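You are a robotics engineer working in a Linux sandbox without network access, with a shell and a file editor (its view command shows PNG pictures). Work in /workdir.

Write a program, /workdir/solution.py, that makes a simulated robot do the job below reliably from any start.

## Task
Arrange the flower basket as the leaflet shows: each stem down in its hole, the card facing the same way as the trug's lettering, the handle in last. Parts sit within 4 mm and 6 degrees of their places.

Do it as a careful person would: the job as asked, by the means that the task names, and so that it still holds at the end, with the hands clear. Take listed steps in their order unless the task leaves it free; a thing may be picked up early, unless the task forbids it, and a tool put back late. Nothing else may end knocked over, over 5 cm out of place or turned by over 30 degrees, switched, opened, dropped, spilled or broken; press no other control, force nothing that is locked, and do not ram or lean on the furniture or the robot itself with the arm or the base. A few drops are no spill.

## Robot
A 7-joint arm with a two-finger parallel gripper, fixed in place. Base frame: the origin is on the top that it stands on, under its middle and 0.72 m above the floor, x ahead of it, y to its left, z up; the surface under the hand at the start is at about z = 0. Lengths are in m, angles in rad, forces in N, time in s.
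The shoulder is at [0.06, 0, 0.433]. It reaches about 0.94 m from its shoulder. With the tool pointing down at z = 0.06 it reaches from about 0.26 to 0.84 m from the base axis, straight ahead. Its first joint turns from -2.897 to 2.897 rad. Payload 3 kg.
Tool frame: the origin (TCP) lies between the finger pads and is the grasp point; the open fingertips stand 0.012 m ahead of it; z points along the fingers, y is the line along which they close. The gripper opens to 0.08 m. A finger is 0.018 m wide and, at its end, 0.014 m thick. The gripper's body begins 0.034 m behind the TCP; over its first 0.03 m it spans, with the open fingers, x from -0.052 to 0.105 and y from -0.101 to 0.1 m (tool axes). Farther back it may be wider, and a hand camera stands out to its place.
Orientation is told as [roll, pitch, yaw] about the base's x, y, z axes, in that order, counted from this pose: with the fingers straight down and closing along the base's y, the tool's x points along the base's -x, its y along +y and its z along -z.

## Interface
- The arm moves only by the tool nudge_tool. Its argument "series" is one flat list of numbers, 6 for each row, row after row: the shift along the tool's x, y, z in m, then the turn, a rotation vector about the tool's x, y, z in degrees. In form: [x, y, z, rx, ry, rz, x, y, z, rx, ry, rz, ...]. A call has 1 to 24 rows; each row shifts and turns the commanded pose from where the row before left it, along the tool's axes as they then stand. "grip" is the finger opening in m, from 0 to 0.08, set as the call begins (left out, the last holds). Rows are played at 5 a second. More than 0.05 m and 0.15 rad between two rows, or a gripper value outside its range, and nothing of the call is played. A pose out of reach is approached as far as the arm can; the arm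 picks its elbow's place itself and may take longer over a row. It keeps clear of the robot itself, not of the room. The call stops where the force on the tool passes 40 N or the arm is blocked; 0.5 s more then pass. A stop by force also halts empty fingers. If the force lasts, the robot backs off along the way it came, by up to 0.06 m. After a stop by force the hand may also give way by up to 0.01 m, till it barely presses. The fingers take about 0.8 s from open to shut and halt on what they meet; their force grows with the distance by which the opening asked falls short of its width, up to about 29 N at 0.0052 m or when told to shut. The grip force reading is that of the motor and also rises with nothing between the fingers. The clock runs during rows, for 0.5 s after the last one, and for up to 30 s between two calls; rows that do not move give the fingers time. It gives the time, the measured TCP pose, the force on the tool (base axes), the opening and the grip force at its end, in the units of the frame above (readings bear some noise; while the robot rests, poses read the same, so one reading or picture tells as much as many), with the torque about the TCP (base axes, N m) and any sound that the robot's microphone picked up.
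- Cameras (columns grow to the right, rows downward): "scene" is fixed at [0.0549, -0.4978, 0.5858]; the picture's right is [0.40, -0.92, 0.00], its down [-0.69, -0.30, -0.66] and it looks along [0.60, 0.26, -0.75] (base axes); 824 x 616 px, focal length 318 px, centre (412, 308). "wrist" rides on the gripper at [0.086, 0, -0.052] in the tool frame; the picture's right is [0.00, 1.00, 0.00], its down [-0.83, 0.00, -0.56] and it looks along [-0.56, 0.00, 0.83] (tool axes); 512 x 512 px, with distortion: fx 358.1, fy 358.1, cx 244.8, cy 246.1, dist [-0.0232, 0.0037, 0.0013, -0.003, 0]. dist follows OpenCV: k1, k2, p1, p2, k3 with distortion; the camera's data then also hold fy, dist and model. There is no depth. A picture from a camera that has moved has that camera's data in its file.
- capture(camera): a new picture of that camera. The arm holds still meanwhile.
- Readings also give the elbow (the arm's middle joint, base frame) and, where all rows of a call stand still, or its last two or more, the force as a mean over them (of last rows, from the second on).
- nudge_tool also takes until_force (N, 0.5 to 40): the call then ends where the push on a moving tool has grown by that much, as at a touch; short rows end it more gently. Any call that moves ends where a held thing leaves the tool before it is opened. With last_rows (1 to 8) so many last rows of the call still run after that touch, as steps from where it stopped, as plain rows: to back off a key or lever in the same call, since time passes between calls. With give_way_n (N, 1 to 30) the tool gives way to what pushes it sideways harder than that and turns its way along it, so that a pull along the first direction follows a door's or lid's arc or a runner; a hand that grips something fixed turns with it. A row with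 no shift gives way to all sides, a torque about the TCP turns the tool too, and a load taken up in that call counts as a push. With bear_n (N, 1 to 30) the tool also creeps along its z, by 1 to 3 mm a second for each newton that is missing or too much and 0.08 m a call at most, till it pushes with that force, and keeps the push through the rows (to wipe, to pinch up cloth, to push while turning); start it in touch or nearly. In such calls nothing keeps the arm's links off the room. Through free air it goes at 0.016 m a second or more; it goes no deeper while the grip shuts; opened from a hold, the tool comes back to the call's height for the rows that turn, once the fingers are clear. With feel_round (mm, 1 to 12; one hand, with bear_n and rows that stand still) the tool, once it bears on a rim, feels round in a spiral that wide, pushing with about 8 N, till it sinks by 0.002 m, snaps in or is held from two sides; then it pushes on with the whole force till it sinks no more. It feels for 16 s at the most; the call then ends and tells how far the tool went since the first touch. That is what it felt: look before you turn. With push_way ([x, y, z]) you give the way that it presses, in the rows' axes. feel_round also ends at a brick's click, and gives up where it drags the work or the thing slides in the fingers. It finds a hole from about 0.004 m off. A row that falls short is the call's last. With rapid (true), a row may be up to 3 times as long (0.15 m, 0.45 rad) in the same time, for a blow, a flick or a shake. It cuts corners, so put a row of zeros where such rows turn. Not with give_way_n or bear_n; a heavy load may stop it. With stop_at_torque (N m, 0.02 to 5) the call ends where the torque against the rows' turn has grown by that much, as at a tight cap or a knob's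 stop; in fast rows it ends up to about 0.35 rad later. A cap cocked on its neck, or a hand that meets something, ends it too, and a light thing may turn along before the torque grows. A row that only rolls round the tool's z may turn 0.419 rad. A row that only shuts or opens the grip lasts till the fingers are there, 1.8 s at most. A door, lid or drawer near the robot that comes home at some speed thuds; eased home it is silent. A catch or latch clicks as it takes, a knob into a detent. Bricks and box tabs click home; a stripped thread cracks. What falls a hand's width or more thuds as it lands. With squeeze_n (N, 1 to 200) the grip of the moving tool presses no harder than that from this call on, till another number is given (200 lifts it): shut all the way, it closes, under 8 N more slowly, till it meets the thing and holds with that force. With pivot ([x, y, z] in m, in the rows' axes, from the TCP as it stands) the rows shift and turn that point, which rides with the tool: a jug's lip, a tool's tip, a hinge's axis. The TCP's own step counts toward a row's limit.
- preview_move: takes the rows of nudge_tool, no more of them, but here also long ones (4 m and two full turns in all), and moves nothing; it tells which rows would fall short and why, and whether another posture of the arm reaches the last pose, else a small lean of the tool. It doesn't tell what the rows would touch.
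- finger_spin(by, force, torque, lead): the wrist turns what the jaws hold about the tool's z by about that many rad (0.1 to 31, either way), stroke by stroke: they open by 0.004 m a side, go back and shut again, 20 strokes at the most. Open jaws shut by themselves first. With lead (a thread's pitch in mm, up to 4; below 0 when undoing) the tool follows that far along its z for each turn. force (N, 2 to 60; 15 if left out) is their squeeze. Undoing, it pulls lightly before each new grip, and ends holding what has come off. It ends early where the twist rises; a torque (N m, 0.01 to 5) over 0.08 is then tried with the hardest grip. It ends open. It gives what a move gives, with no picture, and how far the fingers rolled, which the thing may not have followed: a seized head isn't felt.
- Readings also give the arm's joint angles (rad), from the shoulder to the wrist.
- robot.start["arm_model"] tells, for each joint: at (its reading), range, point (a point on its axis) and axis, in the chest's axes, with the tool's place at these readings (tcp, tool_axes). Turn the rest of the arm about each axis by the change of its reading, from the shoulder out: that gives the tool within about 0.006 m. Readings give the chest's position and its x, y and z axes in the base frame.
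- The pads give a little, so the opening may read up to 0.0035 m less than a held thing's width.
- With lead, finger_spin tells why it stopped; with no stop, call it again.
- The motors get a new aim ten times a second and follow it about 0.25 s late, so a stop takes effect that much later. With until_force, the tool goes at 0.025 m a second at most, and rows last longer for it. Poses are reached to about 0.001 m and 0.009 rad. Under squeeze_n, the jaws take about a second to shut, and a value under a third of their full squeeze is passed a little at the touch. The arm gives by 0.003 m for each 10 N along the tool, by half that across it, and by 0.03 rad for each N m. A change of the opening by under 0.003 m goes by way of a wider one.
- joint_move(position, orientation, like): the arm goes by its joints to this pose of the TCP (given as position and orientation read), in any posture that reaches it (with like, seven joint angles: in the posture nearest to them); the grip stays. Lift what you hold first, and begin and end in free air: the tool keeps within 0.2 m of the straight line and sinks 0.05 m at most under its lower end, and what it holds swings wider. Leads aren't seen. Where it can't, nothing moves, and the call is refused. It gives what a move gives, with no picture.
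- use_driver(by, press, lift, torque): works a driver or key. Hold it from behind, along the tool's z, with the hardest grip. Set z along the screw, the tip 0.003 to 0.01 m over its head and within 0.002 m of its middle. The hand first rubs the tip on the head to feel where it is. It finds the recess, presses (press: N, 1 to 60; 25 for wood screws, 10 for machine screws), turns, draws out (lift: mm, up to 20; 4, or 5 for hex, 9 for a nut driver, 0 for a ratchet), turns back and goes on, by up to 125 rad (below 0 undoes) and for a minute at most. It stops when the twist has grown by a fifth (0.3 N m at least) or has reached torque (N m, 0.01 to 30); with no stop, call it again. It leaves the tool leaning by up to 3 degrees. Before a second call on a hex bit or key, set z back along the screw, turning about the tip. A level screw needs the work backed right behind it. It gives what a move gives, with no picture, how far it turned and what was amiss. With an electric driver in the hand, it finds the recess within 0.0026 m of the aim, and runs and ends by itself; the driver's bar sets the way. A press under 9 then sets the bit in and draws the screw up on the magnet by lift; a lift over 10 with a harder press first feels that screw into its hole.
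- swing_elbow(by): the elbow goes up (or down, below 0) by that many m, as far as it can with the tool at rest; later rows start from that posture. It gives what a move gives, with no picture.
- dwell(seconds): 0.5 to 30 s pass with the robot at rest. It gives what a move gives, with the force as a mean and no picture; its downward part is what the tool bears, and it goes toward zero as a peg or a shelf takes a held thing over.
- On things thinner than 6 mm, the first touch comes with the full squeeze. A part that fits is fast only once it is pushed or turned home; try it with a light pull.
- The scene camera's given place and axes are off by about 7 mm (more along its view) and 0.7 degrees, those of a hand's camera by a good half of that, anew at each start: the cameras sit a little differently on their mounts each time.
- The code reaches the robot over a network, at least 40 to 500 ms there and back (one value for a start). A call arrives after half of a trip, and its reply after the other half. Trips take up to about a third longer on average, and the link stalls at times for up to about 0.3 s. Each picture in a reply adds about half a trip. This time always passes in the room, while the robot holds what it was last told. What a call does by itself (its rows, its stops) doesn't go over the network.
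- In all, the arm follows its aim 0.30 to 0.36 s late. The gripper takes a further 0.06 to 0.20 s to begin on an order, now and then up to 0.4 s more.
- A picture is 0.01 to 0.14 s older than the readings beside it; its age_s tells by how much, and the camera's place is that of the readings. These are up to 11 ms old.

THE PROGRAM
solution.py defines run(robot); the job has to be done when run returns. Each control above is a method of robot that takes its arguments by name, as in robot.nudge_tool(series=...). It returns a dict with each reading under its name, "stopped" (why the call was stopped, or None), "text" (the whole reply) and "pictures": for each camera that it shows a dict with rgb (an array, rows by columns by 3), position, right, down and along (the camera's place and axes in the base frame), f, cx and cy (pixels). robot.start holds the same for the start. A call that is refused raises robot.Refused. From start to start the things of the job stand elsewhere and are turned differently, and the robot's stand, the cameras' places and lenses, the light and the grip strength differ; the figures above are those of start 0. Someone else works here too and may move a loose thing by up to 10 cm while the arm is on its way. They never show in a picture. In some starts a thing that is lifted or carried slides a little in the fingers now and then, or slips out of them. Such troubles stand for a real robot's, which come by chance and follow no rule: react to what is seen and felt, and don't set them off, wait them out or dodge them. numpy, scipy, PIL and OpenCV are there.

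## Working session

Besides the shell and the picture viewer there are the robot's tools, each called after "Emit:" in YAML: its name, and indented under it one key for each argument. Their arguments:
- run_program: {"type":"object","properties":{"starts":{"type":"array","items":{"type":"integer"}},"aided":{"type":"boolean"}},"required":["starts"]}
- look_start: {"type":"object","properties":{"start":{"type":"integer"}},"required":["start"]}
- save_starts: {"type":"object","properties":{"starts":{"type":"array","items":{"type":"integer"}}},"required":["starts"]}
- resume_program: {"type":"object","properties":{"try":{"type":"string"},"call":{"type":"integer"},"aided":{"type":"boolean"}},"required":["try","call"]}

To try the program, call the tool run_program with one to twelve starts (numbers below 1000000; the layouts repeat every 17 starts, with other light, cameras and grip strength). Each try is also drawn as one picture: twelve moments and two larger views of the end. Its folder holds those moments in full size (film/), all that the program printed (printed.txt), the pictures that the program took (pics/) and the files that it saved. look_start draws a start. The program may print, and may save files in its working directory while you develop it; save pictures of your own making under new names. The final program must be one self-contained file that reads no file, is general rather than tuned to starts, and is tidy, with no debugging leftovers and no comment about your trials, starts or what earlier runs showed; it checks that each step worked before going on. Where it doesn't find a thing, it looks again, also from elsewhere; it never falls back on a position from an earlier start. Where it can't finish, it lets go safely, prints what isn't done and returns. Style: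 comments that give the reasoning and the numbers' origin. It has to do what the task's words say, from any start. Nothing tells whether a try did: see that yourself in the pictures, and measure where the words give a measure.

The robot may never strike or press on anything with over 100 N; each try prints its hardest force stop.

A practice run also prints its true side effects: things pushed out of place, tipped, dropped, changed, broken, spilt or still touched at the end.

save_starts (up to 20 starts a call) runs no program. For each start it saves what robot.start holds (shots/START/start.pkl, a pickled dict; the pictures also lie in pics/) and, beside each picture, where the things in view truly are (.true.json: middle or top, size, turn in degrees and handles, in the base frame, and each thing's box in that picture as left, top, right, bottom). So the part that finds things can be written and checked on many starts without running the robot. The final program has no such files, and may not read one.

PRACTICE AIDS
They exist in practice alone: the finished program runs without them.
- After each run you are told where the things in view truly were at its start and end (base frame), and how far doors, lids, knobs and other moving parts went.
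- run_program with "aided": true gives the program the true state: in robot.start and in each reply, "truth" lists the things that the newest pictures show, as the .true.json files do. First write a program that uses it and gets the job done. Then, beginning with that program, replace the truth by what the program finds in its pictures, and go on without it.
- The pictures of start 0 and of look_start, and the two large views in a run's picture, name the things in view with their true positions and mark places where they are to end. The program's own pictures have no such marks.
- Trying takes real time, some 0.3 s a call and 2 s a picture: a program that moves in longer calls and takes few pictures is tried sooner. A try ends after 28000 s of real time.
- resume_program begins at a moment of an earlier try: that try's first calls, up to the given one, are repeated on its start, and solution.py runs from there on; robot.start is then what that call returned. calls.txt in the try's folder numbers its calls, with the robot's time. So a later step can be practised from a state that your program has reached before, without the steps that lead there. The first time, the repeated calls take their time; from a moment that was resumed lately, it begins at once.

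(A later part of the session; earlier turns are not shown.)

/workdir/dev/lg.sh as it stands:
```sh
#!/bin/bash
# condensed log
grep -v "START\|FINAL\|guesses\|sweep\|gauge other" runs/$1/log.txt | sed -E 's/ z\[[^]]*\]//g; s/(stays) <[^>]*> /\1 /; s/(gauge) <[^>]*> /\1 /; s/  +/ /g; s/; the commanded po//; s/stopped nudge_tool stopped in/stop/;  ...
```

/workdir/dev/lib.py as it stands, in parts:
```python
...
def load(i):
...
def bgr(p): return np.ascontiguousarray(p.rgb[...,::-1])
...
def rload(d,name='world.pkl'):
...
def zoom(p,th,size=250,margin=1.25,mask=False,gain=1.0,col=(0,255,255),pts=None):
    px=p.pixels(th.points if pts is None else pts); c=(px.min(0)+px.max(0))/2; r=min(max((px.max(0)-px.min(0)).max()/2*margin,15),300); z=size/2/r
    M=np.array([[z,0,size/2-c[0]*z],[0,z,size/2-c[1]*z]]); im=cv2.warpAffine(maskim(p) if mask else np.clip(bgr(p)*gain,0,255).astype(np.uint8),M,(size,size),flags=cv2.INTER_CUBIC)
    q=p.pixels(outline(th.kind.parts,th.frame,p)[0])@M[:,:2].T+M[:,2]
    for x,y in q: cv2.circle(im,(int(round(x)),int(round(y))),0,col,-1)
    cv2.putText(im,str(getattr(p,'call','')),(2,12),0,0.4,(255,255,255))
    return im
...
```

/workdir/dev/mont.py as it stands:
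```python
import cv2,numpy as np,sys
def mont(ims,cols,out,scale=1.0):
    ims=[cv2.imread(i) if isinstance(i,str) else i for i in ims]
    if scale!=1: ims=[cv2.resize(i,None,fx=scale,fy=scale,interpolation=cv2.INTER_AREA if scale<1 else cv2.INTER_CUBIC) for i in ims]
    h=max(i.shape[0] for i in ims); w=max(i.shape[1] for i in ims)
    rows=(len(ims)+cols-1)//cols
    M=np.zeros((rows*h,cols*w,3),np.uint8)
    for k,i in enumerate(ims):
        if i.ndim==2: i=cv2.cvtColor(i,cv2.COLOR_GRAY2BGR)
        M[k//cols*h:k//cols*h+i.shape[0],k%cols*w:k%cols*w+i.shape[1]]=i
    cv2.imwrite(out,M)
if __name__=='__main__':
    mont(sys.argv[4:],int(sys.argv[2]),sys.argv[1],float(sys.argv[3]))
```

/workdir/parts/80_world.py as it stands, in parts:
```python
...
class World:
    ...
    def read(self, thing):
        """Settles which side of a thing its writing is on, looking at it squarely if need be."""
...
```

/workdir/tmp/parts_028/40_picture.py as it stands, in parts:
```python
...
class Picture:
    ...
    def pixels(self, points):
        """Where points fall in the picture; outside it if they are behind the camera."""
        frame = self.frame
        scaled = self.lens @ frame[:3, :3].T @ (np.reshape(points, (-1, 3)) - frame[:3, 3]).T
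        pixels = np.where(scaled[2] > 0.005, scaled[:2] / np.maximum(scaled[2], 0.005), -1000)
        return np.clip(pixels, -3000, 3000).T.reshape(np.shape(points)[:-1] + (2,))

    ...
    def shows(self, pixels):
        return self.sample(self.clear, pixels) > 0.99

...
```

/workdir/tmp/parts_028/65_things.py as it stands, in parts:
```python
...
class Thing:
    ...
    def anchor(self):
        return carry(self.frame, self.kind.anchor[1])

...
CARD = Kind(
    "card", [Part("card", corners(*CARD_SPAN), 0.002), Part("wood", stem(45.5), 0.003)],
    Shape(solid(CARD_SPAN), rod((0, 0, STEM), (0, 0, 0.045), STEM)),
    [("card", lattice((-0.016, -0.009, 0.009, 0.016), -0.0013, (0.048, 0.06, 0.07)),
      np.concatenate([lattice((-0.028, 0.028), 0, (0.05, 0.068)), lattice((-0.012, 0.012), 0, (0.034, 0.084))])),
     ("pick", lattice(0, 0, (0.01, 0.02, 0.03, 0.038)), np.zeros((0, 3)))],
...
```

```bash
cd /workdir; cut -c1-150 tmp/dry_c.txt | grep -v "LAY ANEW" | tail -30; cat dev/x_log.py | head -80
```

```text
Trying again: the card is out of the hand's reach.
  [73|128] MISHAP the card is out of the hand's reach
Trying again: the card is out of the hand's reach.
  [78|145] MISHAP the card is out of the hand's reach
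Trying again: the card is out of the hand's reach.
  [83|162] MISHAP the card is out of the hand's reach
Trying again: the card is out of the hand's reach.
  [87|178] MISHAP the card is out of the hand's reach
Traceback (most recent call last):
  File "/workdir/dev/t_dry.py", line 45, in <module>
    try: job.build()
         ~~~~~~~~~^^
  File "/workdir/parts/95_job.py", line 192, in build
    raise Trouble("a step failed too often")
Trouble: a step failed too often
END 6 undone 11 t 92 cpu 179 calls 42 pics 25
LAYOUT 8
END 8 undone 0 t 762 cpu 69 calls 342 pics 74
LAYOUT 9
END 9 undone 0 t 747 cpu 92 calls 327 pics 70
LAYOUT 10
END 10 undone 0 t 800 cpu 76 calls 361 pics 75
LAYOUT 11
END 11 undone 0 t 856 cpu 89 calls 396 pics 79
LAYOUT 12
END 12 undone 0 t 916 cpu 110 calls 441 pics 76
LAYOUT 16
END 16 undone 0 t 835 cpu 88 calls 363 pics 79
LAYOUT 82
END 82 undone 0 t 720 cpu 69 calls 332 pics 69


# ---- development only ----
import pickle as _pickle, time as _time, traceback as _tb
np.set_printoptions(suppress=True,precision=4,linewidth=200)
_LOG=open('log.txt','w'); _S=dict(t=0.0,truth=[],calls=0,pics=[],cap=2300)
_MID={'trug':(0,0,.025),'brick':(0,0,.029),'flower board':(0,0,.017),'handle board':(0,0,.018),'leaflet':(0,.0965,.133),'handle':(0,0,.101),'card':(0,0,.037),'red rose':(0,0,.036),'pink rose':(0,0,.036),'daisy':(0,0,.054),'sunflower':(0,0,.071),'lavender':(0,0,.0725)}
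_KEY={'handle':'cane','red rose':'red ch','pink rose':'pink ch','daisy':'daisy','sunflower':'sunfl','lavender':'lavender'}
def _vs(th):
    n=th.kind.name; c=carry(th.frame,_MID[n]); L=[t for t in _S['truth'] if _KEY.get(n,n) in t['name']]
    s='<%s %s z%s'%(n,np.round(c,3),np.round(th.frame[:3,2],2))
    if L:
        t=min(L,key=lambda t:norm(c-t['centre'])); e=1000*(c-t['centre'])
        s+=' err%s'%np.round(e,1) if norm(e)<40 else ' FALSE?'
        s+=' dtilt%.0f'%(np.degrees(np.arccos(np.clip(th.frame[2,2],-1,1)))-t.get('tilt',0))
        if n in('trug','brick','card','handle','leaflet') or 'board' in n: s+=' dyaw%.1f'%((np.degrees(yaw_of(th.frame))-t['yaw']+180)%360-180)
    return s+'>'
def note(*words):
    def f(w):
        if isinstance(w,Thing): return _vs(w)
        if isinstance(w,(float,np.floating)): return '%.3g'%w
        return str(w)
    print('[%d|%.0f|%.0f]'%(_S['calls'],_S['t'],_time.process_time()),*map(f,words),file=_LOG,flush=True)
class _Spy:
    def __init__(s,robot): s.r=robot; s.Refused=robot.Refused; s.start=robot.start; s._take(robot.start)
    def _take(s,o):
        _S['t']=o.get('time',_S['t']) or _S['t']
        new=o.get('truth') or []
        names=[t['name'] for t in new]
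        old=[u for u in _S['truth'] if u['name'] not in names or ('chenille' in u['name'] and 'sunfl' not in u['name'] and names.count(u['name'])<2 and all(t['name']!=u['name'] or norm(np.subtract(t['centre'],u['centre']))>0.004 for t in new))]
        _S['truth']=list(new)+old[:40]
    def __getattr__(s,name):
        def call(**k):
            _S['calls']+=1
            if _S['t']>_S['cap'] or _time.process_time()>1500: _S['cap']+=40; raise Trouble('dev cap')
            try: o=getattr(s.r,name)(**k)
            except s.r.Refused as e:
                note('REFUSED',name,str(e)[:150],{a:np.round(b,3) for a,b in k.items() if a!='series'}); raise
            s._take(o)
            if name=='joint_move' and np.abs(np.subtract(o['joint angles'],k['like'])).max()>0.15: note('  POSTURE off',np.round(np.subtract(o['joint angles'],k['like']),2))
            if o.get('stopped'): note('  stopped',name,str(o['stopped'])[:90],o.get('wrist_force'))
            if o.get('sound') or 'thud' in o.get('text',''): note('  SOUND',[l for l in o.get('text','').split('\n') if 'thud' in l or 'sound' in l])
            return o
        return call
_snap=Eyes.shoot
def _snap2(self):
    p=_snap(self); p.call=_S['calls']; _S['pics'].append(dict(call=p.call,tool=self.arm.tool,width=self.arm.width,joints=self.arm.joints,truth=_S['truth'],held=self.held)); return p
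Eyes.shoot=_snap2
def _dump(world,name):
    _pickle.dump(dict(things=[(t.kind.name,t.frame) for t in world.things],walls=tuple(world.walls),error=world.eyes.wrist.error,balance=world.eyes.wrist.balance,pics=_S['pics'],truth=_S['truth'],joints=world.arm.joints,call=_S['calls']),open(name,'wb'))
```

```bash
cd /workdir; dev/lg.sh 030_start99 200 | grep -i "card\|MISHAP\|PLAN \|LAY" | grep -v "rows \[\|went \[" | cut -c1-230 | head -70
```

```text
[75|85|10] settle <card [ 0.26 -0.317 0.045] err[-0.8 0.3 -0. ] dtilt-1 dyaw0.5> 2 0.568 0.791 [0.5 0.56 0.23 0.81 0.81]
[75|85|10] present <card [ 0.26 -0.317 0.045] err[-0.8 0.3 -0. ] dtilt-1 dyaw0.5> 24 12 0.994
[75|85|10] front <card [ 0.26 -0.317 0.045] err[-0.8 0.3 -0. ] dtilt-1 dyaw0.5> 0
[79|90|10] front <card [ 0.26 -0.317 0.045] err[-0.8 0.3 -0. ] dtilt-1 dyaw0.5> 1
[129|160|31] PLAN brick in the trug 0.738 <brick [ 0.21 -0.259 0.036] err[ 0.2 0.5 -1.3] dtilt0 dyaw-180.0> 0/w54/z54/o80
[145|219|86] MISHAP the fingers did not get the brick
[156|231|89] stays <card [ 0.26 -0.317 0.045] err[-0.8 -0.3 0. ] dtilt-1 dyaw0.9> 2 0.917 0.812 True
[159|235|91] PLAN brick in the trug inf None None
[159|235|93] PLAN brick in the trug 2.36 <brick [ 0.188 -0.307 0.037] err[ 0.2 0.1 -0. ] dtilt0 dyaw-179.8> -30/w54/z54/o80
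[202|297|97] PLAN card in hole 3 of the front row 0.597 <card [ 0.26 -0.317 0.045] err[-0.8 -0.3 0. ] dtilt-1 dyaw0.9> 9/w40/z66/o58
[215|328|113] stays <card [ 0.26 -0.317 0.045] err[-0.9 0.2 -0.2] dtilt-0 dyaw0.9> 1 0.873 0.798 True
[217|333|113] reached <card [ 0.26 -0.317 0.045] err[-0.9 0.2 -0.2] dtilt-0 dyaw0.9> [-0.2 -0.4 0.9] [ 0.4 -0.2 -0.1]
[226|351|115] gauge <card [ 0.571 -0.009 0.166] err[1.1 0.2 0.6] dtilt0 dyaw0.4> [-0.2 0.2 -0.5] [-0.7 -0.8 0.1] 0.0394
[234|361|116] above <card [ 0.373 -0.008 0.112] err[0.9 0.4 0.3] dtilt0 dyaw-0.2>
[236|367|116] felt <card [ 0.373 -0.007 0.079] err[ 0.3 -0.1 0.2] dtilt-1 dyaw-0.2> [0.1 0.7] depth 27.8 of 0.028 [-0.5 -0.3 1. ] False False
[245|378|117] stays <card [ 0.374 -0.007 0.079] err[ 0.5 0.1 -0. ] dtilt0 dyaw0.0> 2 0.752 0.801 True
[245|378|117] front <card [ 0.374 -0.007 0.079] err[ 0.5 0.1 -0. ] dtilt0 dyaw0.0> 2
[245|378|117] PLAN pink rose in hole 2 of the front row inf None None
[245|378|118] LAY ANEW <pink rose [0.763 0.268 0.009] err[-0.5 -0. -1.5] dtilt-1> 75/w30/z63/o41R 1.44
[268|417|121] PLAN pink rose in hole 2 of the front row 0.629 <pink rose [0.482 0.377 0.013] err[-1.1 -0. -1.8] dtilt-5> 45/w30/z63/o46
[317|492|123] PLAN pink rose in hole 4 of the front row inf None None
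[317|492|123] LAY ANEW <pink rose [ 0.537 -0.018 0.015] err[ 0.3 -0.2 -0. ] dtilt0> 90/w4/z14/o20R 1.82
[342|536|127] PLAN pink rose in hole 4 of the front row 0.587 <pink rose [0.54 0.378 0.009] err[ 0.3 -0.7 -0.6] dtilt-1> 65/w30/z63/o46
[376|586|128] PLAN red rose in hole 1 of the front row inf None None
[376|586|129] LAY ANEW <red rose [0.69 0.359 0.015] err[-0.8 0.7 0. ] dtilt0> 90/w4/z34/o20 0.726
[397|622|132] PLAN red rose in hole 1 of the front row 0.637 <red rose [0.501 0.414 0.013] err[-0.2 -0.9 -1.8] dtilt-5> 45/w30/z63/o46
[432|678|134] PLAN red rose in hole 5 of the front row inf None None
[432|678|138] LAY ANEW <red rose [0.593 0.043 0.022] err[ 1. -0.8 -1.3] dtilt-1> -62/w30/z63/o46 1.67
[466|742|142] PLAN red rose in hole 5 of the front row 0.777 <red rose [0.32 0.251 0.015] err[-0.4 0.1 -0.2] dtilt0> 75/w30/z63/o46
[525|827|145] PLAN daisy in hole 2 of the back row 0.414 <daisy [0.431 0.098 0.012] err[-0.6 0. -0.2] dtilt0> 35/w40/z102/o56
[550|870|147] PLAN daisy in hole 4 of the back row inf None None
[550|870|148] LAY ANEW <daisy [0.766 0.143 0.015] err[-0.3 0.4 -0.8] dtilt-0> -75/w4/z72/o21 1.84
[575|915|153] PLAN daisy in hole 4 of the back row 0.446 <daisy [0.427 0.362 0.011] err[ 0.1 -0.5 0.3] dtilt-1> 35/w40/z102/o56
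[603|962|155] MISHAP the trug is no longer where it was
[610|969|156] stays <card [ 0.374 -0.005 0.079] err[ 1. -1.3 -0. ] dtilt-2 dyaw-15.8> 2 0.189 0.698 True
[610|969|162] PLAN sunflower in hole 3 of the back row 0.454 <sunflower [0.614 0.161 0.079] err[-0.4 -0.2 -0. ] dtilt-1> -20/w54/z136/o70
[638|1019|174] PLAN lavender in hole 1 of the back row 0.119 <lavender [0.623 0.079 0.08 ] err[ 0.4 -0.8 -0.5] dtilt0> 20/w14/z118/o30
[667|1072|182] PLAN lavender in hole 5 of the back row 1.65 <lavender [0.697 0.148 0.081] err[-0.2 -0.5 -0.5] dtilt-1> 20/w14/z118/o30
[718|1158|188] stays <card [ 0.373 -0.005 0.079] err[-0.3 -0.2 -0.1] dtilt-1 dyaw-15.6> 2 0.331 0.808 True
[718|1158|189] PLAN handle in the trug 0.887 <handle [ 0.292 -0.353 0.109] err[-0.4 0.4 0. ] dtilt0 dyaw-0.0> -47/w14/z195/o40
[781|1260|205] stays <card [ 0.373 -0.006 0.079] err[ 0.2 -0.8 -0. ] dtilt-2 dyaw-15.2> 2 0.4 0.808 True
```

```bash
cd /workdir; cat > dev/tl.py <<'EOF'
# timeline of a thing's truth: tl.py run key
import pickle,sys,numpy as np
W=pickle.load(open('/workdir/runs/%s/end.pkl'%sys.argv[1],'rb')); last=None
for i,p in enumerate(W['pics']):
    L=[t for t in p['truth'] if sys.argv[2] in t['name']][:int(sys.argv[3]) if len(sys.argv)>3 else 1]
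    s=' | '.join('%s yaw %.1f tilt %.1f'%(np.round(t['centre'],4),t['yaw'],t.get('tilt',0)) for t in L)
    k=' | '.join('%s %.0f %.0f'%(np.round(t['centre'],3),t['yaw'],t.get('tilt',0)) for t in L)
    if k!=last: print(i,p['call'],s)
    last=k
EOF
python3 dev/tl.py 030_start99 card; dev/lg.sh 030_start99 200 | awk -F'[][|]' '$2>=575 && $2<=612' | cut -c1-210; cat dev/lib.py | head -70
```

```text
0 7 [ 0.261 -0.317  0.045] yaw -139.0 tilt 2.0
41 226 [ 0.57  -0.009  0.165] yaw 137.0 tilt 1.0
42 229 [ 0.375 -0.009  0.13 ] yaw 138.0 tilt 0.0
43 242 [ 0.373 -0.007  0.079] yaw 138.0 tilt 1.0
51 317 [ 0.372 -0.005  0.079] yaw 152.0 tilt 2.0
58 376 [ 0.372 -0.005  0.079] yaw 152.0 tilt 3.0
65 432 [ 0.372 -0.004  0.079] yaw 153.0 tilt 3.0
72 525 [ 0.371 -0.004  0.079] yaw 154.0 tilt 3.0
76 550 [ 0.372 -0.004  0.079] yaw 154.0 tilt 3.0
83 603 [ 0.373 -0.004  0.079] yaw 154.0 tilt 3.0
93 667 [ 0.373 -0.005  0.079] yaw 154.0 tilt 3.0
[575|915|151] settle <daisy [0.427 0.362 0.011] err[ 0.1 -0.5 0.3] dtilt-1> 2 0.767 0.92 [0.78 0.78 0.85 0.48 0.85 0.47]
[575|915|153] PLAN daisy in hole 4 of the back row 0.446 <daisy [0.427 0.362 0.011] err[ 0.1 -0.5 0.3] dtilt-1> 35/w40/z102/o56
[576|918|153] rows [ 0.7317 1.2944 -0.0473 0.9192 0.151 1.6929 0.1083]
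[578|921|153] went [1] True [ 0.724 1.297 -0.037 0.915 0.143 1.693 0.113]
[579|921|153] stays <daisy [0.427 0.363 0.011] err[-0. -0.3 0.4] dtilt-1> 1 0.812 1 True
[581|926|153] reached <daisy [0.427 0.363 0.011] err[-0. -0.3 0.4] dtilt-1> [0.4 0.2 0.7] [-1.3 -0.1 0. ]
[582|927|153] gripped 0.0176 0.04
[587|940|154] went [1, 'S', 1] True [-0.073 0.201 -0.129 2.407 -0.101 1.138 -3.279]
[588|940|154] stem end -0.0006 -2.9 0.986
[588|940|154] stem end 0.0871 -0.85 0.783
[588|940|154] gauge <daisy [ 0.413 -0.094 0.168] err[ 0.4 -0.1 -0.3] dtilt-0> [0.7 0.1 1. ] [-0.6 0.5 0.4] 0.0174
[588|940|154] rows [ 0.0266 0.0413 -0.0379 2.7232 0.0065 0.996 -3.1625]
[593|946|154] went [4] True [ 0.026 0.033 -0.037 2.733 0.007 0.997 -3.161]
[594|946|154] stays <trug [ 0.362 -0.019 0.025] err[-0.2 0.4 0. ] dtilt0 dyaw-0.3> 2 0.411 0.856 True
[594|946|154] stays <brick [ 0.363 -0.018 0.041] err[ 0.6 -0.5 -0. ] dtilt0 dyaw-0.3> 2 0.827 0.662 True
[595|948|154] above <daisy [ 0.322 -0.003 0.129] err[ 0. -0.3 -0.9] dtilt0>
[597|954|154] felt <daisy [ 0.323 -0.003 0.096] err[ 0. -0.3 -0.6] dtilt0> [0.8 0. ] depth 27.6 of 0.028 [ 0.2 -0.3 -0.4] False False
[600|960|155] rows [ 0.0829 0.1533 0.0131 2.4621 -0.2008 0.9878 -2.6252]
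[602|962|155] went [1] True [ 0.084 0.155 0.017 2.463 -0.199 0.988 -2.625]
[603|962|155] stays <trug [ 0.362 -0.019 0.025] err[-0.4 -0. 0. ] dtilt0 dyaw-0.3> 1 0.773 0.615 True
[603|962|155] stays <brick [ 0.362 -0.019 0.041] err[ 0.4 -1.7 -0. ] dtilt0 dyaw-0.5> 1 0.154 0.464 True
[603|962|155] MISHAP the trug is no longer where it was
[604|964|155] rows [ 0.0442 -0.1159 0.0388 2.6324 -0.4916 0.6946 -2.1695]
[606|966|155] went [1] True [ 0.044 -0.115 0.04 2.632 -0.492 0.696 -2.164]
[607|966|156] rows [-0.1072 -0.0399 -0.0684 2.5016 -0.2669 0.9873 -1.4967]
[609|969|156] went [1] True [-0.103 -0.038 -0.072 2.501 -0.265 0.99 -1.499]
[610|969|156] stays <trug [ 0.362 -0.019 0.025] err[-0.2 0.2 -0. ] dtilt0 dyaw-0.2> 2 0.688 0.947 True
[610|969|156] stays <brick [ 0.363 -0.018 0.041] err[ 1. -1. -0.] dtilt0 dyaw-0.4> 2 0.664 0.355 True
[610|969|156] stays <card [ 0.374 -0.005 0.079] err[ 1. -1.3 -0. ] dtilt-2 dyaw-15.8> 2 0.189 0.698 True
[610|969|156] present <pink rose [ 0.403 -0.033 0.078] err[ 0.3 0.9 -0. ] dtilt-3> 48 24 0.982
[610|969|156] present <pink rose [0.344 0.021 0.078] err[ 1.3 -0.2 -0. ] dtilt-3> 48 24 0.883
[610|969|156] present <red rose [ 0.433 -0.06 0.078] err[ 1.9 -1.1 -0. ] dtilt-3> 48 24 0.998
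[610|969|156] present <red rose [0.315 0.048 0.078] err[ 0.7 0.8 -0. ] dtilt-3> 33 24 0.926
[610|969|156] present <daisy [ 0.382 -0.057 0.096] err[ 0.8 1.3 -0. ] dtilt-2> 36 18 0.579
[610|969|156] present <daisy [ 0.323 -0.003 0.096] err[ 2.7 0.2 -0. ] dtilt-3> 36 18 0.82
[610|969|162] PLAN sunflower in hole 3 of the back row 0.454 <sunflower [0.614 0.161 0.079] err[-0.4 -0.2 -0. ] dtilt-1> -20/w54/z136/o70
[611|977|162] rows [ 0.2958 0.5666 0.0886 1.8643 -0.3765 0.985 -0.592 ]
import glob,pickle,json,sys,os,time
sys.path.insert(0,'/workdir/dev')
from mont import mont
for f in sorted(glob.glob('/workdir/parts/*.py')): exec(compile(open(f).read(),f,'exec'))
np.set_printoptions(suppress=True,linewidth=200,precision=4)
def blank_fingers(picture, tool, width):
    for middle, half, _ in zip(*hand_boxes(width, body=False)): picture.blank(carry(tool, corners(middle - half, middle + half)))
def start_of(i): return pickle.load(open(f'/workdir/shots/{i}/start.pkl','rb'))
DATA={int(d.split('start')[1].split('/')[0]):d for d in sorted(glob.glob('/workdir/runs/00[89]_start*/data.pkl'))}
def load(i):
    S=pickle.load(open(DATA[i],'rb')); w=Camera(); pics=[]; T=[]
    for s in S:
        s['data']['rgb']=cv2.imdecode(s['data']['rgb'],1)
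        if s['cam']=='wrist':
            p=Picture(s['data'],w); p.tool=s['tool']; p.width=s['width']; p.tag=s['tag']; p.joints=s['joints']; blank_fingers(p,p.tool,p.width); pics.append(p)
        for t in s['truth']:
            if not any(t['name']==u['name'] and norm(np.subtract(t['centre'],u['centre']))<0.004 for u in T): T.append(t)
    return pics,T
def tframe(T,name):
    t=[t for t in T if name in t['name']][0]; return flat_pose(*t['centre'][:2],np.radians(t['yaw']),t['foot_top_z'][0])
def bgr(p): return np.ascontiguousarray(p.rgb[...,::-1])
def crop(im,c,r,z=1):
    M=np.array([[z,0,r*z-c[0]*z],[0,z,r*z-c[1]*z]],float); return cv2.warpAffine(im,M,(int(2*r*z),int(2*r*z)),flags=cv2.INTER_CUBIC)
def cload(i):
    pics,T=load(i); pics[0].camera.error=pickle.load(open('/workdir/dev/cal.pkl','rb'))[i]; return pics,T
def rect(p,frame,u,v,xr,yr,res,grid=0.01,gain=1.0):
    """plane through frame's origin spanned by local axes u,v"""
    X,Y=np.meshgrid(np.arange(xr[0],xr[1],res),np.arange(yr[1],yr[0],-res))
    P=carry(frame,X[...,None]*np.array(u,float)+Y[...,None]*np.array(v,float))
    im=cv2.remap(bgr(p),p.pixels(P).astype(np.float32),None,cv2.INTER_CUBIC)
    im=np.clip(im*gain,0,255).astype(np.uint8)
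    if grid:
        for x in np.arange(np.ceil(xr[0]/grid),xr[1]/grid):
            c=int(round((x*grid-xr[0])/res)); cv2.line(im,(c,0),(c,5),(0,255,255))
            if x%2==0: cv2.putText(im,'%d'%round(x*grid*1000),(c-10,15),0,0.3,(0,255,255))
            for y in np.arange(np.ceil(yr[0]/grid),yr[1]/grid):
                r=int(round((yr[1]-y*grid)/res)); im[min(r,im.shape[0]-1),min(c,im.shape[1]-1)]=(0,255,255)
        for y in np.arange(np.ceil(yr[0]/grid),yr[1]/grid):
            r=int(round((yr[1]-y*grid)/res)); cv2.line(im,(0,r),(5,r),(0,255,255))
            if y%2==0: cv2.putText(im,'%d'%round(y*grid*1000),(6,r+3),0,0.3,(0,255,255))
    return im
KN={'trug':TRUG,'brick':BRICK,'flower board':RACK,'handle board':BOARD,'leaflet':LEAFLET,'cane':HANDLE,'card':CARD,'red':RED_ROSE,'pink':PINK_ROSE,'daisy':DAISY,'sunfl':SUNFLOWER,'laven':LAVENDER}
MID={'trug':(0,0,.025),'brick':(0,0,.029),'flower board':(0,0,.017),'handle board':(0,0,.018),'leaflet':(0,.0965,.133),'cane':(0,0,.101),'card':(0,0,.037),'red':(0,0,.036),'pink':(0,0,.036),'daisy':(0,0,.054),'sunfl':(0,0,.071),'laven':(0,0,.0725)}
def terr(T,n,th):
    c=carry(th.frame,MID[n]); L=[t for t in T if n in t['name'] or ('board' in n and 'board' in t['name'])]
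    if not L: return None,None
    t=min(L,key=lambda t:norm(c-t['centre'])); return c-t['centre'],t
PAL={'blue':(255,100,0),'green':(0,200,0),'wood':(40,90,140),'yellow':(0,255,255),'purple':(255,0,160),'pink':(200,150,255),'red':(0,0,255),'pale':(255,255,255)}
def maskim(p):
    im=np.zeros(p.rgb.shape,np.float32)
    for k,c in PAL.items():
        m=p.mask(k)[...,None]/255.; im=im*(1-m)+m*np.array(c)
    return (im*(p.clear[...,None]>0)).astype(np.uint8)
def draw(im,p,th,col=(0,255,255)):
    pts,_,_=outline(th.kind.parts,th.frame,p)
    for x,y in p.pixels(pts):
        if 0<=x<im.shape[1]-1 and 0<=y<im.shape[0]-1: im[int(round(y)),int(round(x))]=col
    return im
KINDS={k.name:k for k in KN.values()}
def rload(d,name='world.pkl'):
    d=d if '/' in d else '/workdir/runs/'+d
    W=pickle.load(open(d+'/'+name,'rb')); cam=Camera(); cam.error=W['error']; cam.balance=W['balance']; pics=[]
    files=sorted(glob.glob(d+'/pics/*_wrist.png'),key=lambda f:int(os.path.basename(f).split('_')[0]))
    for m,f in zip(W['pics'],files[1:]):
        j=json.load(open(f[:-3]+'json')); j['rgb']=cv2.imread(f)[...,::-1]
        p=Picture(j,cam); p.__dict__.update(m); blank_fingers(p,p.tool,p.width); pics.append(p)
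    W['things']=[Thing(KINDS[n],f) for n,f in W['things']]
    return pics,W
def zoom(p,th,size=250,margin=1.25,mask=False,gain=1.0,col=(0,255,255),pts=None):
    px=p.pixels(th.points if pts is None else pts); c=(px.min(0)+px.max(0))/2; r=min(max((px.max(0)-px.min(0)).max()/2*margin,15),300); z=size/2/r
```

```bash
cd /workdir; cat parts/20_clearance.py parts/70_fit.py
```

```text
# ---------------------------------------------------------------------------------------------
# Clearance. Things are boxes and balls; the hand is boxes along its own axes, the arm balls.
# ---------------------------------------------------------------------------------------------

NO_BALLS = np.zeros((0, 4))
Shape = namedtuple("Shape", "boxes balls", defaults=((), NO_BALLS))


def box(frame, low, high):
    """The box between two corners given in frame, as its middle's pose and its half sizes."""
    low, high = np.asarray(low, float), np.asarray(high, float)
    return frame @ pose((low + high) / 2), np.abs(high - low) / 2


def rod(start, end, radius):
    """A round bar as a row of balls (x, y, z, radius), a radius apart."""
    count = int(np.ceil(norm(np.subtract(end, start)) / radius)) + 1
    return np.column_stack([np.linspace(start, end, count), np.full(count, radius)])


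def bounds(balls):
    """The middle and the radius of one ball round them all."""
    middle = balls[:, :3].mean(0)
    return middle, (norm(balls[:, :3] - middle) + balls[:, 3]).max()


def carry_balls(frame, balls):
    return np.column_stack([carry(frame, balls[:, :3]), balls[:, 3]])


# The hand as (low corner, high corner, room to leave), in the tool's axes. The spans are the
# data sheet's, split into parts as the scene camera shows them. The arm tracks to 1 mm and
# 0.01 rad, so the room grows from 1.5 mm at the fingers to 10 mm at the wrist.
HAND_PARTS = (
    ((-0.023, -0.102, -0.060), (0.023, 0.102, -0.034), 0.004),   # body, finger side
    ((-0.032, -0.104, -0.125), (0.032, 0.104, -0.060), 0.006),   # body, flange side, cable
    ((-0.053, -0.020, -0.082), (-0.020, 0.020, -0.042), 0.004),  # box on its back
    ((0.074, -0.014, -0.082), (0.110, 0.014, -0.044), 0.004),    # camera
    ((0.020, -0.007, -0.100), (0.080, 0.007, -0.064), 0.004),    # camera's boom
    ((-0.046, -0.097, -0.150), (0.046, 0.046, -0.098), 0.008),   # last link with its buttons
    ((-0.046, -0.046, -0.260), (0.046, 0.046, -0.150), 0.010),   # wrist
)
# A finger as (half width, thickness, from z, to z): it thickens toward its root.
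FINGER_PARTS = ((0.009, 0.0145, -0.009, 0.012), (0.010, 0.021, -0.020, -0.009),
                (0.0105, 0.027, -0.036, -0.020))
FINGER_ROOM = 0.0015
ARM_ROOM = 0.015
# The robot's own stand, as the scene camera shows it: foot, plate, the base's back, mast, and
# the base's round column with the 15 mm round it that the robot will not let the hand enter.
STAND = Shape([box(np.eye(4), (-0.140, -0.125, 0.00), (0.125, 0.140, 0.07)),
               box(np.eye(4), (-0.200, -0.140, 0.07), (0.153, 0.218, 0.10)),
               box(np.eye(4), (-0.100, -0.097, 0.10), (0.050, 0.097, 0.20)),
               box(np.eye(4), (-0.190, 0.130, 0.10), (-0.110, 0.210, 1.20))],
              np.linspace((0.06, 0.008, 0.11, 0.092), (0.06, 0, 0.45, 0.065), 12))


def slab(height):
    """All that is under a height."""
    return Shape([box(np.eye(4), (-3, -3, -1), (3, 3, height))])


def hand_boxes(opening, fingers=True, body=True):
    """Middles, half sizes and the room to leave, for the hand at a finger opening."""
    parts = list(HAND_PARTS) if body else []
    if fingers:
        parts += [((-half, side * opening / 2, low), (half, side * (opening / 2 + thick), high),
                   FINGER_ROOM) for side in (-1, 1) for half, thick, low, high in FINGER_PARTS]
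    low, high, room = (np.array(column, float) for column in zip(*parts))
    return (low + high) / 2, np.abs(high - low) / 2, room


def outside(offsets, halves):
    """Signed distance from boxes, of points told from their middles along their axes."""
    excess = np.abs(offsets) - halves
    return norm(np.maximum(excess, 0)) + np.minimum(excess.max(-1), 0)


def boxes_apart(frames, halves, middles, own_halves):
    """Widest gap over the 15 separating axes between boxes at frames (n) and each of some
    boxes (m) that lie along the axes: n x m, below 0 where they overlap."""
    rotation = frames[:, :3, :3]
    slant = np.abs(rotation)
    offset = frames[:, None, :3, 3] - middles
    gap = (np.abs(offset) - own_halves - (slant @ halves[..., None])[:, None, :, 0]).max(-1)
    gap = np.maximum(gap, (np.abs(offset @ rotation) - halves[:, None] - own_halves @ slant).max(-1))
    theirs = slant[:, :, [1, 2, 0]] * halves[:, None, [2, 0, 1]] \
        + slant[:, :, [2, 0, 1]] * halves[:, None, [1, 2, 0]]
    for i, j, k in ((0, 1, 2), (1, 2, 0), (2, 0, 1)):
        span = np.abs(offset[..., k, None] * rotation[:, None, j]
                      - offset[..., j, None] * rotation[:, None, k])
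        ours = own_halves[:, j, None] * slant[:, None, k] + own_halves[:, k, None] * slant[:, None, j]
        length = np.sqrt(np.maximum(1 - rotation[:, None, i] ** 2, 0))
        edge = (span - ours - theirs[:, None, i]) / np.maximum(length, 1e-3)
        gap = np.maximum(gap, np.where(length > 1e-3, edge, -np.inf).max(-1))
    return gap


class Obstacles:
    """A set of shapes that the hand, the arm and what they hold must keep off."""

    FAR = 0.06  # gaps wider than this are all alike

    def __init__(self, shapes):
        self.shapes = list(shapes)
        boxes = [each for shape in self.shapes for each in shape.boxes]
        self.frames = np.array([frame for frame, _ in boxes]).reshape(-1, 4, 4)
        self.halves = np.array([half for _, half in boxes]).reshape(-1, 3)
        self.back = inverse(self.frames)
        self.clusters = [(shape.balls, *bounds(shape.balls)) for shape in self.shapes if len(shape.balls)]

    def _from_boxes(self, points):
        """Distance of each point (n) from each box (m): n x m."""
        return outside(carry(self.back, points), self.halves[:, None]).T

    def point_gap(self, points):
        """Distance from each point to the nearest shape, up to FAR at least."""
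        flat = points.reshape(-1, 3)
        gap = self._from_boxes(flat).min(1, initial=1.0)
        for balls, middle, size in self.clusters:
            near = np.flatnonzero(norm(flat - middle) - size < np.minimum(gap, 2.5 * self.FAR))
            if len(near):
                apart = cdist(flat[near], balls[:, :3]) - balls[:, 3]
                gap[near] = np.minimum(gap[near], apart.min(1))
        return gap.reshape(points.shape[:-1])

    def hand_gap(self, tools, hand, far=FAR):
        """What is left, beyond the room it needs, between the hand and the shapes at each pose."""
        middles, halves, room = hand
        gap, back = np.full(len(tools), far), inverse(tools)
        # A ball of 0.19 m round the middle of the hand's body holds all of it.
        core, reach = carry(tools, (0.0, 0.0, -0.11)), 0.19 + far
        which, other = np.nonzero(self._from_boxes(core) < reach)
        apart = boxes_apart(back[which] @ self.frames[other], self.halves[other], middles, halves)
        np.minimum.at(gap, which, (apart - room).min(1))
        for balls, middle, size in self.clusters:
            if norm(core - middle).min(initial=9) > reach + size:
                continue
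            rough = outside(carry(back, middle)[:, None] - middles, halves) - size - room
            which, part = np.nonzero(rough < gap[:, None])
            local = carry(back[which], balls[:, :3]) - middles[part, None]
            apart = (outside(local, halves[part, None]) - balls[:, 3]).min(1) - room[part]
            np.minimum.at(gap, which, apart)
        return gap

    def load_gap(self, tools, load):
        """The same for balls that ride with the tool."""
        gap = np.full(len(tools), self.FAR)
        for balls in np.array_split(load, len(load) // 40 + 1) if len(load) else []:
            middle, size = bounds(balls)
            near = self.point_gap(carry(tools, middle)) < size + gap
            apart = self.point_gap(carry(tools[near], balls[:, :3])) - balls[:, 3]
            gap[near] = np.minimum(gap[near], apart.min(1))
        return gap

    def hides(self, eyes, points):
        """Whether the shapes hide each of some points from each eye: eyes x points."""
        ways, runs = unit(eyes[:, None] - points), np.geomspace(0.002, 0.22, 18)[:, None]
        return self.point_gap(points[:, None] + runs * ways[:, :, None]).min(-1) < 0


# ---------------------------------------------------------------------------------------------
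# Fitting a thing's outline to pictures.
# ---------------------------------------------------------------------------------------------


def outline(parts, frame, picture):
    """Points along the outline of a thing as a picture sees it, each with a second point a
    little farther along, and with the index of its part."""
    hulls, found = [], []
    for index, part in enumerate(parts):
        points = carry(frame, part.points)
        local = (points - picture.eye) @ picture.frame[:3, :3]
        if local[:, 2].min() < 0.008:
            continue
        plane = local[:, :2] / local[:, 2:]
        order = cv2.convexHull(plane.astype(np.float32), returnPoints=False)[:, 0]
        ring = np.append(order, order[0])
        sides = np.diff(plane[ring], axis=0)
        outward = unit(sides[:, ::-1] * (1, -1))
        hulls.append((outward, (outward * plane[order]).sum(1)))
        steps = np.diff(points[ring], axis=0)
        run = np.concatenate([[0], np.cumsum(norm(steps))])
        at = np.arange(part.spacing / 2, run[-1], part.spacing)
        side = np.searchsorted(run, at) - 1
        along = unit(steps)[side]
        found.append((points[order][side] + along * (at - run[side])[:, None], along, index))
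    result = [(np.zeros((0, 3)), np.zeros((0, 3)), np.zeros(0, int))]
    for own, (points, along, index) in enumerate(found):
        local = (points - picture.eye) @ picture.frame[:3, :3]
        free = np.ones(len(points), bool)
        for outward, limits in hulls[:own] + hulls[own + 1:]:
            free &= (local[:, :2] / local[:, 2:] @ outward.T - limits).max(1) > 0.5 / picture.focal
        result.append((points[free], points[free] + 0.001 * along[free], np.full(free.sum(), index)))
    return [np.concatenate(column) for column in zip(*result)]


def edges(parts, frame, picture, reach, screens):
    """Looks across a thing's outline, by reach m or 2 pixels at least, for where its colour ends.
    Gives the outline's points, how fast each one's pixel goes outward as the point moves
    (pixels a metre), how far out the edge lies (pixels), and how sure that is (0: no edge, below
    0: behind one of the screens)."""
    points, ahead, which = outline(parts, frame, picture)
    pixels = picture.pixels(points)
    seen = picture.shows(pixels)
    points, pixels, which = points[seen], pixels[seen], which[seen]
    if not len(points):
        return points, points, np.zeros(0), np.zeros(0)
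    along = unit(picture.pixels(ahead[seen]) - pixels)
    outward = along[:, ::-1] * (1, -1)
    slopes = (picture.pixels(points[:, None] + 1e-4 * np.eye(3)) - pixels[:, None]) @ outward[..., None]
    span = np.clip(reach * picture.scale(points), 2, 30)[:, None]
    steps = np.arange(-np.ceil(span.max()) - 4, np.ceil(span.max()) + 4.1, 0.5)
    lines = pixels[:, None] + steps[:, None] * outward[:, None]
    fit = np.zeros(lines.shape[:2])
    for index in np.unique(which):
        own = which == index
        fit[own] = picture.sample(picture.mask(parts[index].colour), lines[own])
        if parts[index].colour == "card":
            # In the shade it is hardly paler than the board, so it is also told by being of one
            # shade all round, and unlike what is behind it. Grain changes a shade by about 5 %.
            shades = np.log(picture.sample(picture.rgb, lines[own]) + 0.02)
            like_face = ramp(-norm(shades - np.median(shades[:, :4], (0, 1))), -0.15, 0.1)
            fit[own] = np.maximum(fit[own], like_face) * ramp(norm(shades - shades[:, -4:].mean(1)[:, None]), 0.15, 0.1)
    drop = ndimage.correlate1d(fit, np.array([1, 1, 1, 1, 1, 0, -1, -1, -1, -1, -1]) / 5)
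    drop *= (np.abs(steps) <= span) & ndimage.minimum_filter1d(picture.shows(lines), 9)
    best = (drop * (1 - 0.4 * (steps / span) ** 2)).argmax(1)
    # The colour's end is only good to a pixel; the steepest change near it is good to a fifth.
    strip = sum(picture.sample(picture.rgb, lines + shift * along[:, None]) for shift in (-1, 0, 1))
    change = (ndimage.gaussian_filter1d(np.sqrt(strip), 1.2, axis=1, order=1) ** 2).sum(-1)
    offset = steps[best]
    for width in (1.5, 1.0, 1.0):
        near = change * np.exp(-0.5 * ((steps - offset[:, None]) / width) ** 2) + 1e-12
        offset = near @ steps / near.sum(1)
    sure = ramp(drop[np.arange(len(best)), best], 0.45, 0.4)
    sure[screens.hides(picture.eye[None], points)[0]] = -1
    return points, slopes[..., 0] / 1e-4, offset, sure * np.array([part.trust for part in parts])[which]


def nudged(frame, step):
    return frame @ pose(step[:3], spin(step[3:]))


# A thing, its pictures, how far its pose may be off along and about the axes of a pivot that is
# given in its own frame, and the obstacles that may hide parts of it.
Fit = namedtuple("Fit", "thing pictures doubts pivot screens", defaults=(np.eye(4), Obstacles([])))
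# The share of a thing's outline in view that was found, and the share of all that is in view.
Match = namedtuple("Match", "found in_view")
# How far from an outline its edges are looked for, round by round.
REACHES = (0.012, 0.008, 0.005, 0.003, 0.002, 0.001, 0.001)
# The doubts of a thing that stands flat at a known height, and of one that may lie any way.
FLAT, LOOSE = (0.02, 0.02, 1e-5, 1e-5, 1e-5, 0.2), (0.01, 0.01, 0.01, 0.15, 0.15, 0.15)
IN_SOCKET = (0.0005, 0.0005, 0.0002, 0.03, 0.03, 0.2)  # down in a hole it can only lean and turn


def fit_outlines(jobs, reaches, camera=None):
    """Moves things, and if a camera is given its mounting error too, till outlines and edges
    agree. Returns a Match for each."""
    # The data sheet's figures for a hand's camera: 4 mm and 0.4 degrees.
    doubts = [job.doubts for job in jobs] + [(0.004,) * 3 + (0.007,) * 3] * (camera is not None)
    firmness, moved = 1 / np.concatenate(doubts) ** 2, np.zeros(6 * len(doubts))
    for reach in reaches:
        rows, offsets, sures, spans, owners = [np.zeros((0, len(moved)))], [], [], [], []
        for index, (thing, pictures, _, pivot, screens) in enumerate(jobs):
            for picture in pictures:
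                points, slopes, offset, sure = edges(thing.kind.parts, thing.frame, picture, reach, screens)
                row = np.zeros((len(points), len(doubts), 6))
                riders = [(index, thing.frame @ pivot, 1)] + [(-1, picture.frame, -1)] * (camera is not None)
                for slot, frame, sign in riders:
                    turning = np.cross(points - frame[:3, 3], slopes)
                    row[:, slot] = sign * np.hstack([slopes @ frame[:3, :3], turning @ frame[:3, :3]])
                rows.append(row.reshape(len(points), len(moved)))
                offsets += list(offset)
                sures += list(sure)
                spans += list(np.maximum(reach * picture.scale(points), 2))
                owners += [index] * len(points)
        rows, offsets, sures, spans, owners = np.concatenate(rows), *map(np.array, (offsets, sures, spans, owners))
        step = np.zeros_like(moved)
        for share in (0.6, 0.45, 0.3, 0.3):  # edges far from the others' consensus count less and less
            # Neighbouring edges err alike, so six of them count as one that is good to a pixel.
            weights = np.maximum(sures, 0) / 6 / (1 + ((offsets - rows @ step) / (share * spans)) ** 2) ** 2
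            step = np.linalg.solve(rows.T * weights @ rows + np.diag(firmness),
                                   rows.T * weights @ offsets - firmness * moved)
        moved += step
        for job, own in zip(jobs, step.reshape(-1, 6)):
            job.thing.frame = nudged(job.thing.frame @ job.pivot, own) @ inverse(job.pivot)
        if camera is not None:
            camera.error = nudged(camera.error, step[-6:])
    agree = (sures > 0) & (np.abs(offsets - rows @ step) < 0.7 * spans)
    counts = [[each[owners == index].sum() for each in (agree, sures >= 0, sures < 2)] for index in range(len(jobs))]
    return [Match(found / max(shown, 12), shown / max(total, 1)) for found, shown, total in counts]
```

```bash
cd /workdir; dev/lg.sh 030_start99 200 | awk -F'[][|]' '$2>=268 && $2<=318' | grep -v "rows \[" | cut -c1-200; cat > tmp/v1.py <<'EOF'
exec(open('/workdir/dev/lib.py').read())
pics,W=rload('030_start99','end.pkl')
card=[t for t in W['things'] if t.kind is CARD][0]
ims=[bgr(pics[i]) for i in (49,50,51)]
L=[i for i,p in enumerate(pics) if p.call>=667]
print(L,[pics[i].call for i in L])
z=[zoom(pics[i],card,256,1.0) for i in L if pics[i].shows(pics[i].pixels(card.anchor[None]))[0]][:12]
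top=np.hstack(ims); z+= [np.zeros_like(z[0])]*(12-len(z))
cv2.imwrite('/workdir/tmp/v1.png',np.vstack([top,np.hstack(z[:6]),np.hstack(z[6:])]))
EOF
python3 tmp/v1.py
```

```text
[268|417|120] settle <pink rose [0.482 0.377 0.013] err[-1.1 -0. -1.8] dtilt-5> 2 0.742 0.775 [ 0.59 0.58 -0.08 0.59 0.49 0.7 0.69]
[268|417|121] PLAN pink rose in hole 2 of the front row 0.629 <pink rose [0.482 0.377 0.013] err[-1.1 -0. -1.8] dtilt-5> 45/w30/z63/o46
[271|423|121] went [1] True [ 1.189 1.23 -0.44 1.168 0.087 1.41 -0.564]
[272|423|121] stays <pink rose [0.482 0.377 0.013] err[-0.7 -0.4 -1.8] dtilt-5> 1 0.9 1 True
[274|429|121] reached <pink rose [0.482 0.377 0.013] err[-0.7 -0.4 -1.8] dtilt-5> [-0.2 0. 0. ] [ 0.2 -0.4 -0.2]
[275|430|121] gripped 0.0135 0.03
[279|440|122] went [0, 'S', 1] True [ 0.04 0.358 0.23 2.309 0.319 1.197 -2.827]
[280|440|122] stem end -0.0006 -2.65 0.995
[280|440|122] stem end 0.0471 0.15 0.886
[280|440|122] gauge <pink rose [0.403 0.162 0.163] err[-1.3 0.4 -2.1] dtilt-5> [1.1 0.1 1.1] [-0.5 0.2 0.5] 0.0134
[282|443|122] went [1] True [-0.183 0.412 0.035 2.325 0.084 1.189 -3.089]
[283|443|122] stays <trug [ 0.362 -0.019 0.025] err[-0.4 -0.2 0. ] dtilt0 dyaw-0.4> 2 1 0.429 True
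[283|443|122] stays <brick [ 0.363 -0.02 0.041] err[ 1.6 0.3 -0. ] dtilt0 dyaw0.1> 2 0.903 0.571 True
[288|449|122] above <pink rose [ 0.403 -0.034 0.111] err[-1.7 0.6 -2.8] dtilt-5>
[289|452|122] stop row 12: touch [-1.1, -0.5, 2.3]
[289|452|122] felt <pink rose [ 0.404 -0.035 0.103] err[-1.3 0.6 -2.8] dtilt-5> [ 0.9 -0.8] depth 2.8 of 0.028 [-1.1 -0.5 2.3] False True
[295|460|122] above <pink rose [ 0.401 -0.034 0.109] err[-1.9 0.1 -1.9] dtilt-5>
[296|462|122] stop row 10: touch [0.4, -0.1, 1.3]
[296|462|122] felt <pink rose [ 0.401 -0.033 0.103] err[-2. -0.2 -2.7] dtilt-5> [-2.3 0.8] depth 2.69 of 0.028 [ 0.4 -0.1 1.3] False True
[302|469|122] above <pink rose [ 0.408 -0.036 0.11 ] err[-2.1 0. -2.4] dtilt-5>
[303|472|122] stop row 10: touch [0.3, -0.1, 1.4]
[303|472|122] felt <pink rose [ 0.408 -0.036 0.103] err[-1.9 0.1 -2.6] dtilt-5> [5.1 0.2] depth 2.59 of 0.028 [ 0.3 -0.1 1.4] False True
[309|479|122] above <pink rose [ 0.397 -0.033 0.11 ] err[-1.7 -0.3 -2.2] dtilt-6>
[311|485|122] stop row 10: touch [0.5, -0.8, 1.6]
[311|485|122] felt <pink rose [ 0.397 -0.033 0.087] err[-1.6 0. -2.6] dtilt-6> [-5.7 0.1] depth 18.6 of 0.028 [ 0.5 -0.8 1.6] False True
[316|492|122] went [1] True [-0.031 0.367 0.059 2.182 -0.253 1.056 -2.669]
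[317|492|123] stays <trug [ 0.361 -0.019 0.025] err[-0.5 -0.2 0. ] dtilt0 dyaw-0.4> 1 0.901 0.644 True
[317|492|123] stays <brick [ 0.362 -0.019 0.041] err[ 2.5 -0.4 -0. ] dtilt0 dyaw0.1> 1 0.638 0.445 True
[317|492|123] present <pink rose [ 0.403 -0.034 0.078] err[ 1.9 -1.2 -0. ] dtilt-1> 24 24 0.966
[317|492|123] PLAN pink rose in hole 4 of the front row inf None None
[317|492|123] LAY ANEW <pink rose [ 0.537 -0.018 0.015] err[ 0.3 -0.2 -0. ] dtilt0> 90/w4/z14/o20R 1.82
[93, 94, 95, 96, 97, 98, 99, 100, 101, 102, 103, 104, 105, 106, 107, 108, 109, 110, 111] [667, 671, 683, 686, 699, 705, 709, 712, 715, 718, 730, 741, 744, 757, 761, 771, 774, 777, 781]
```

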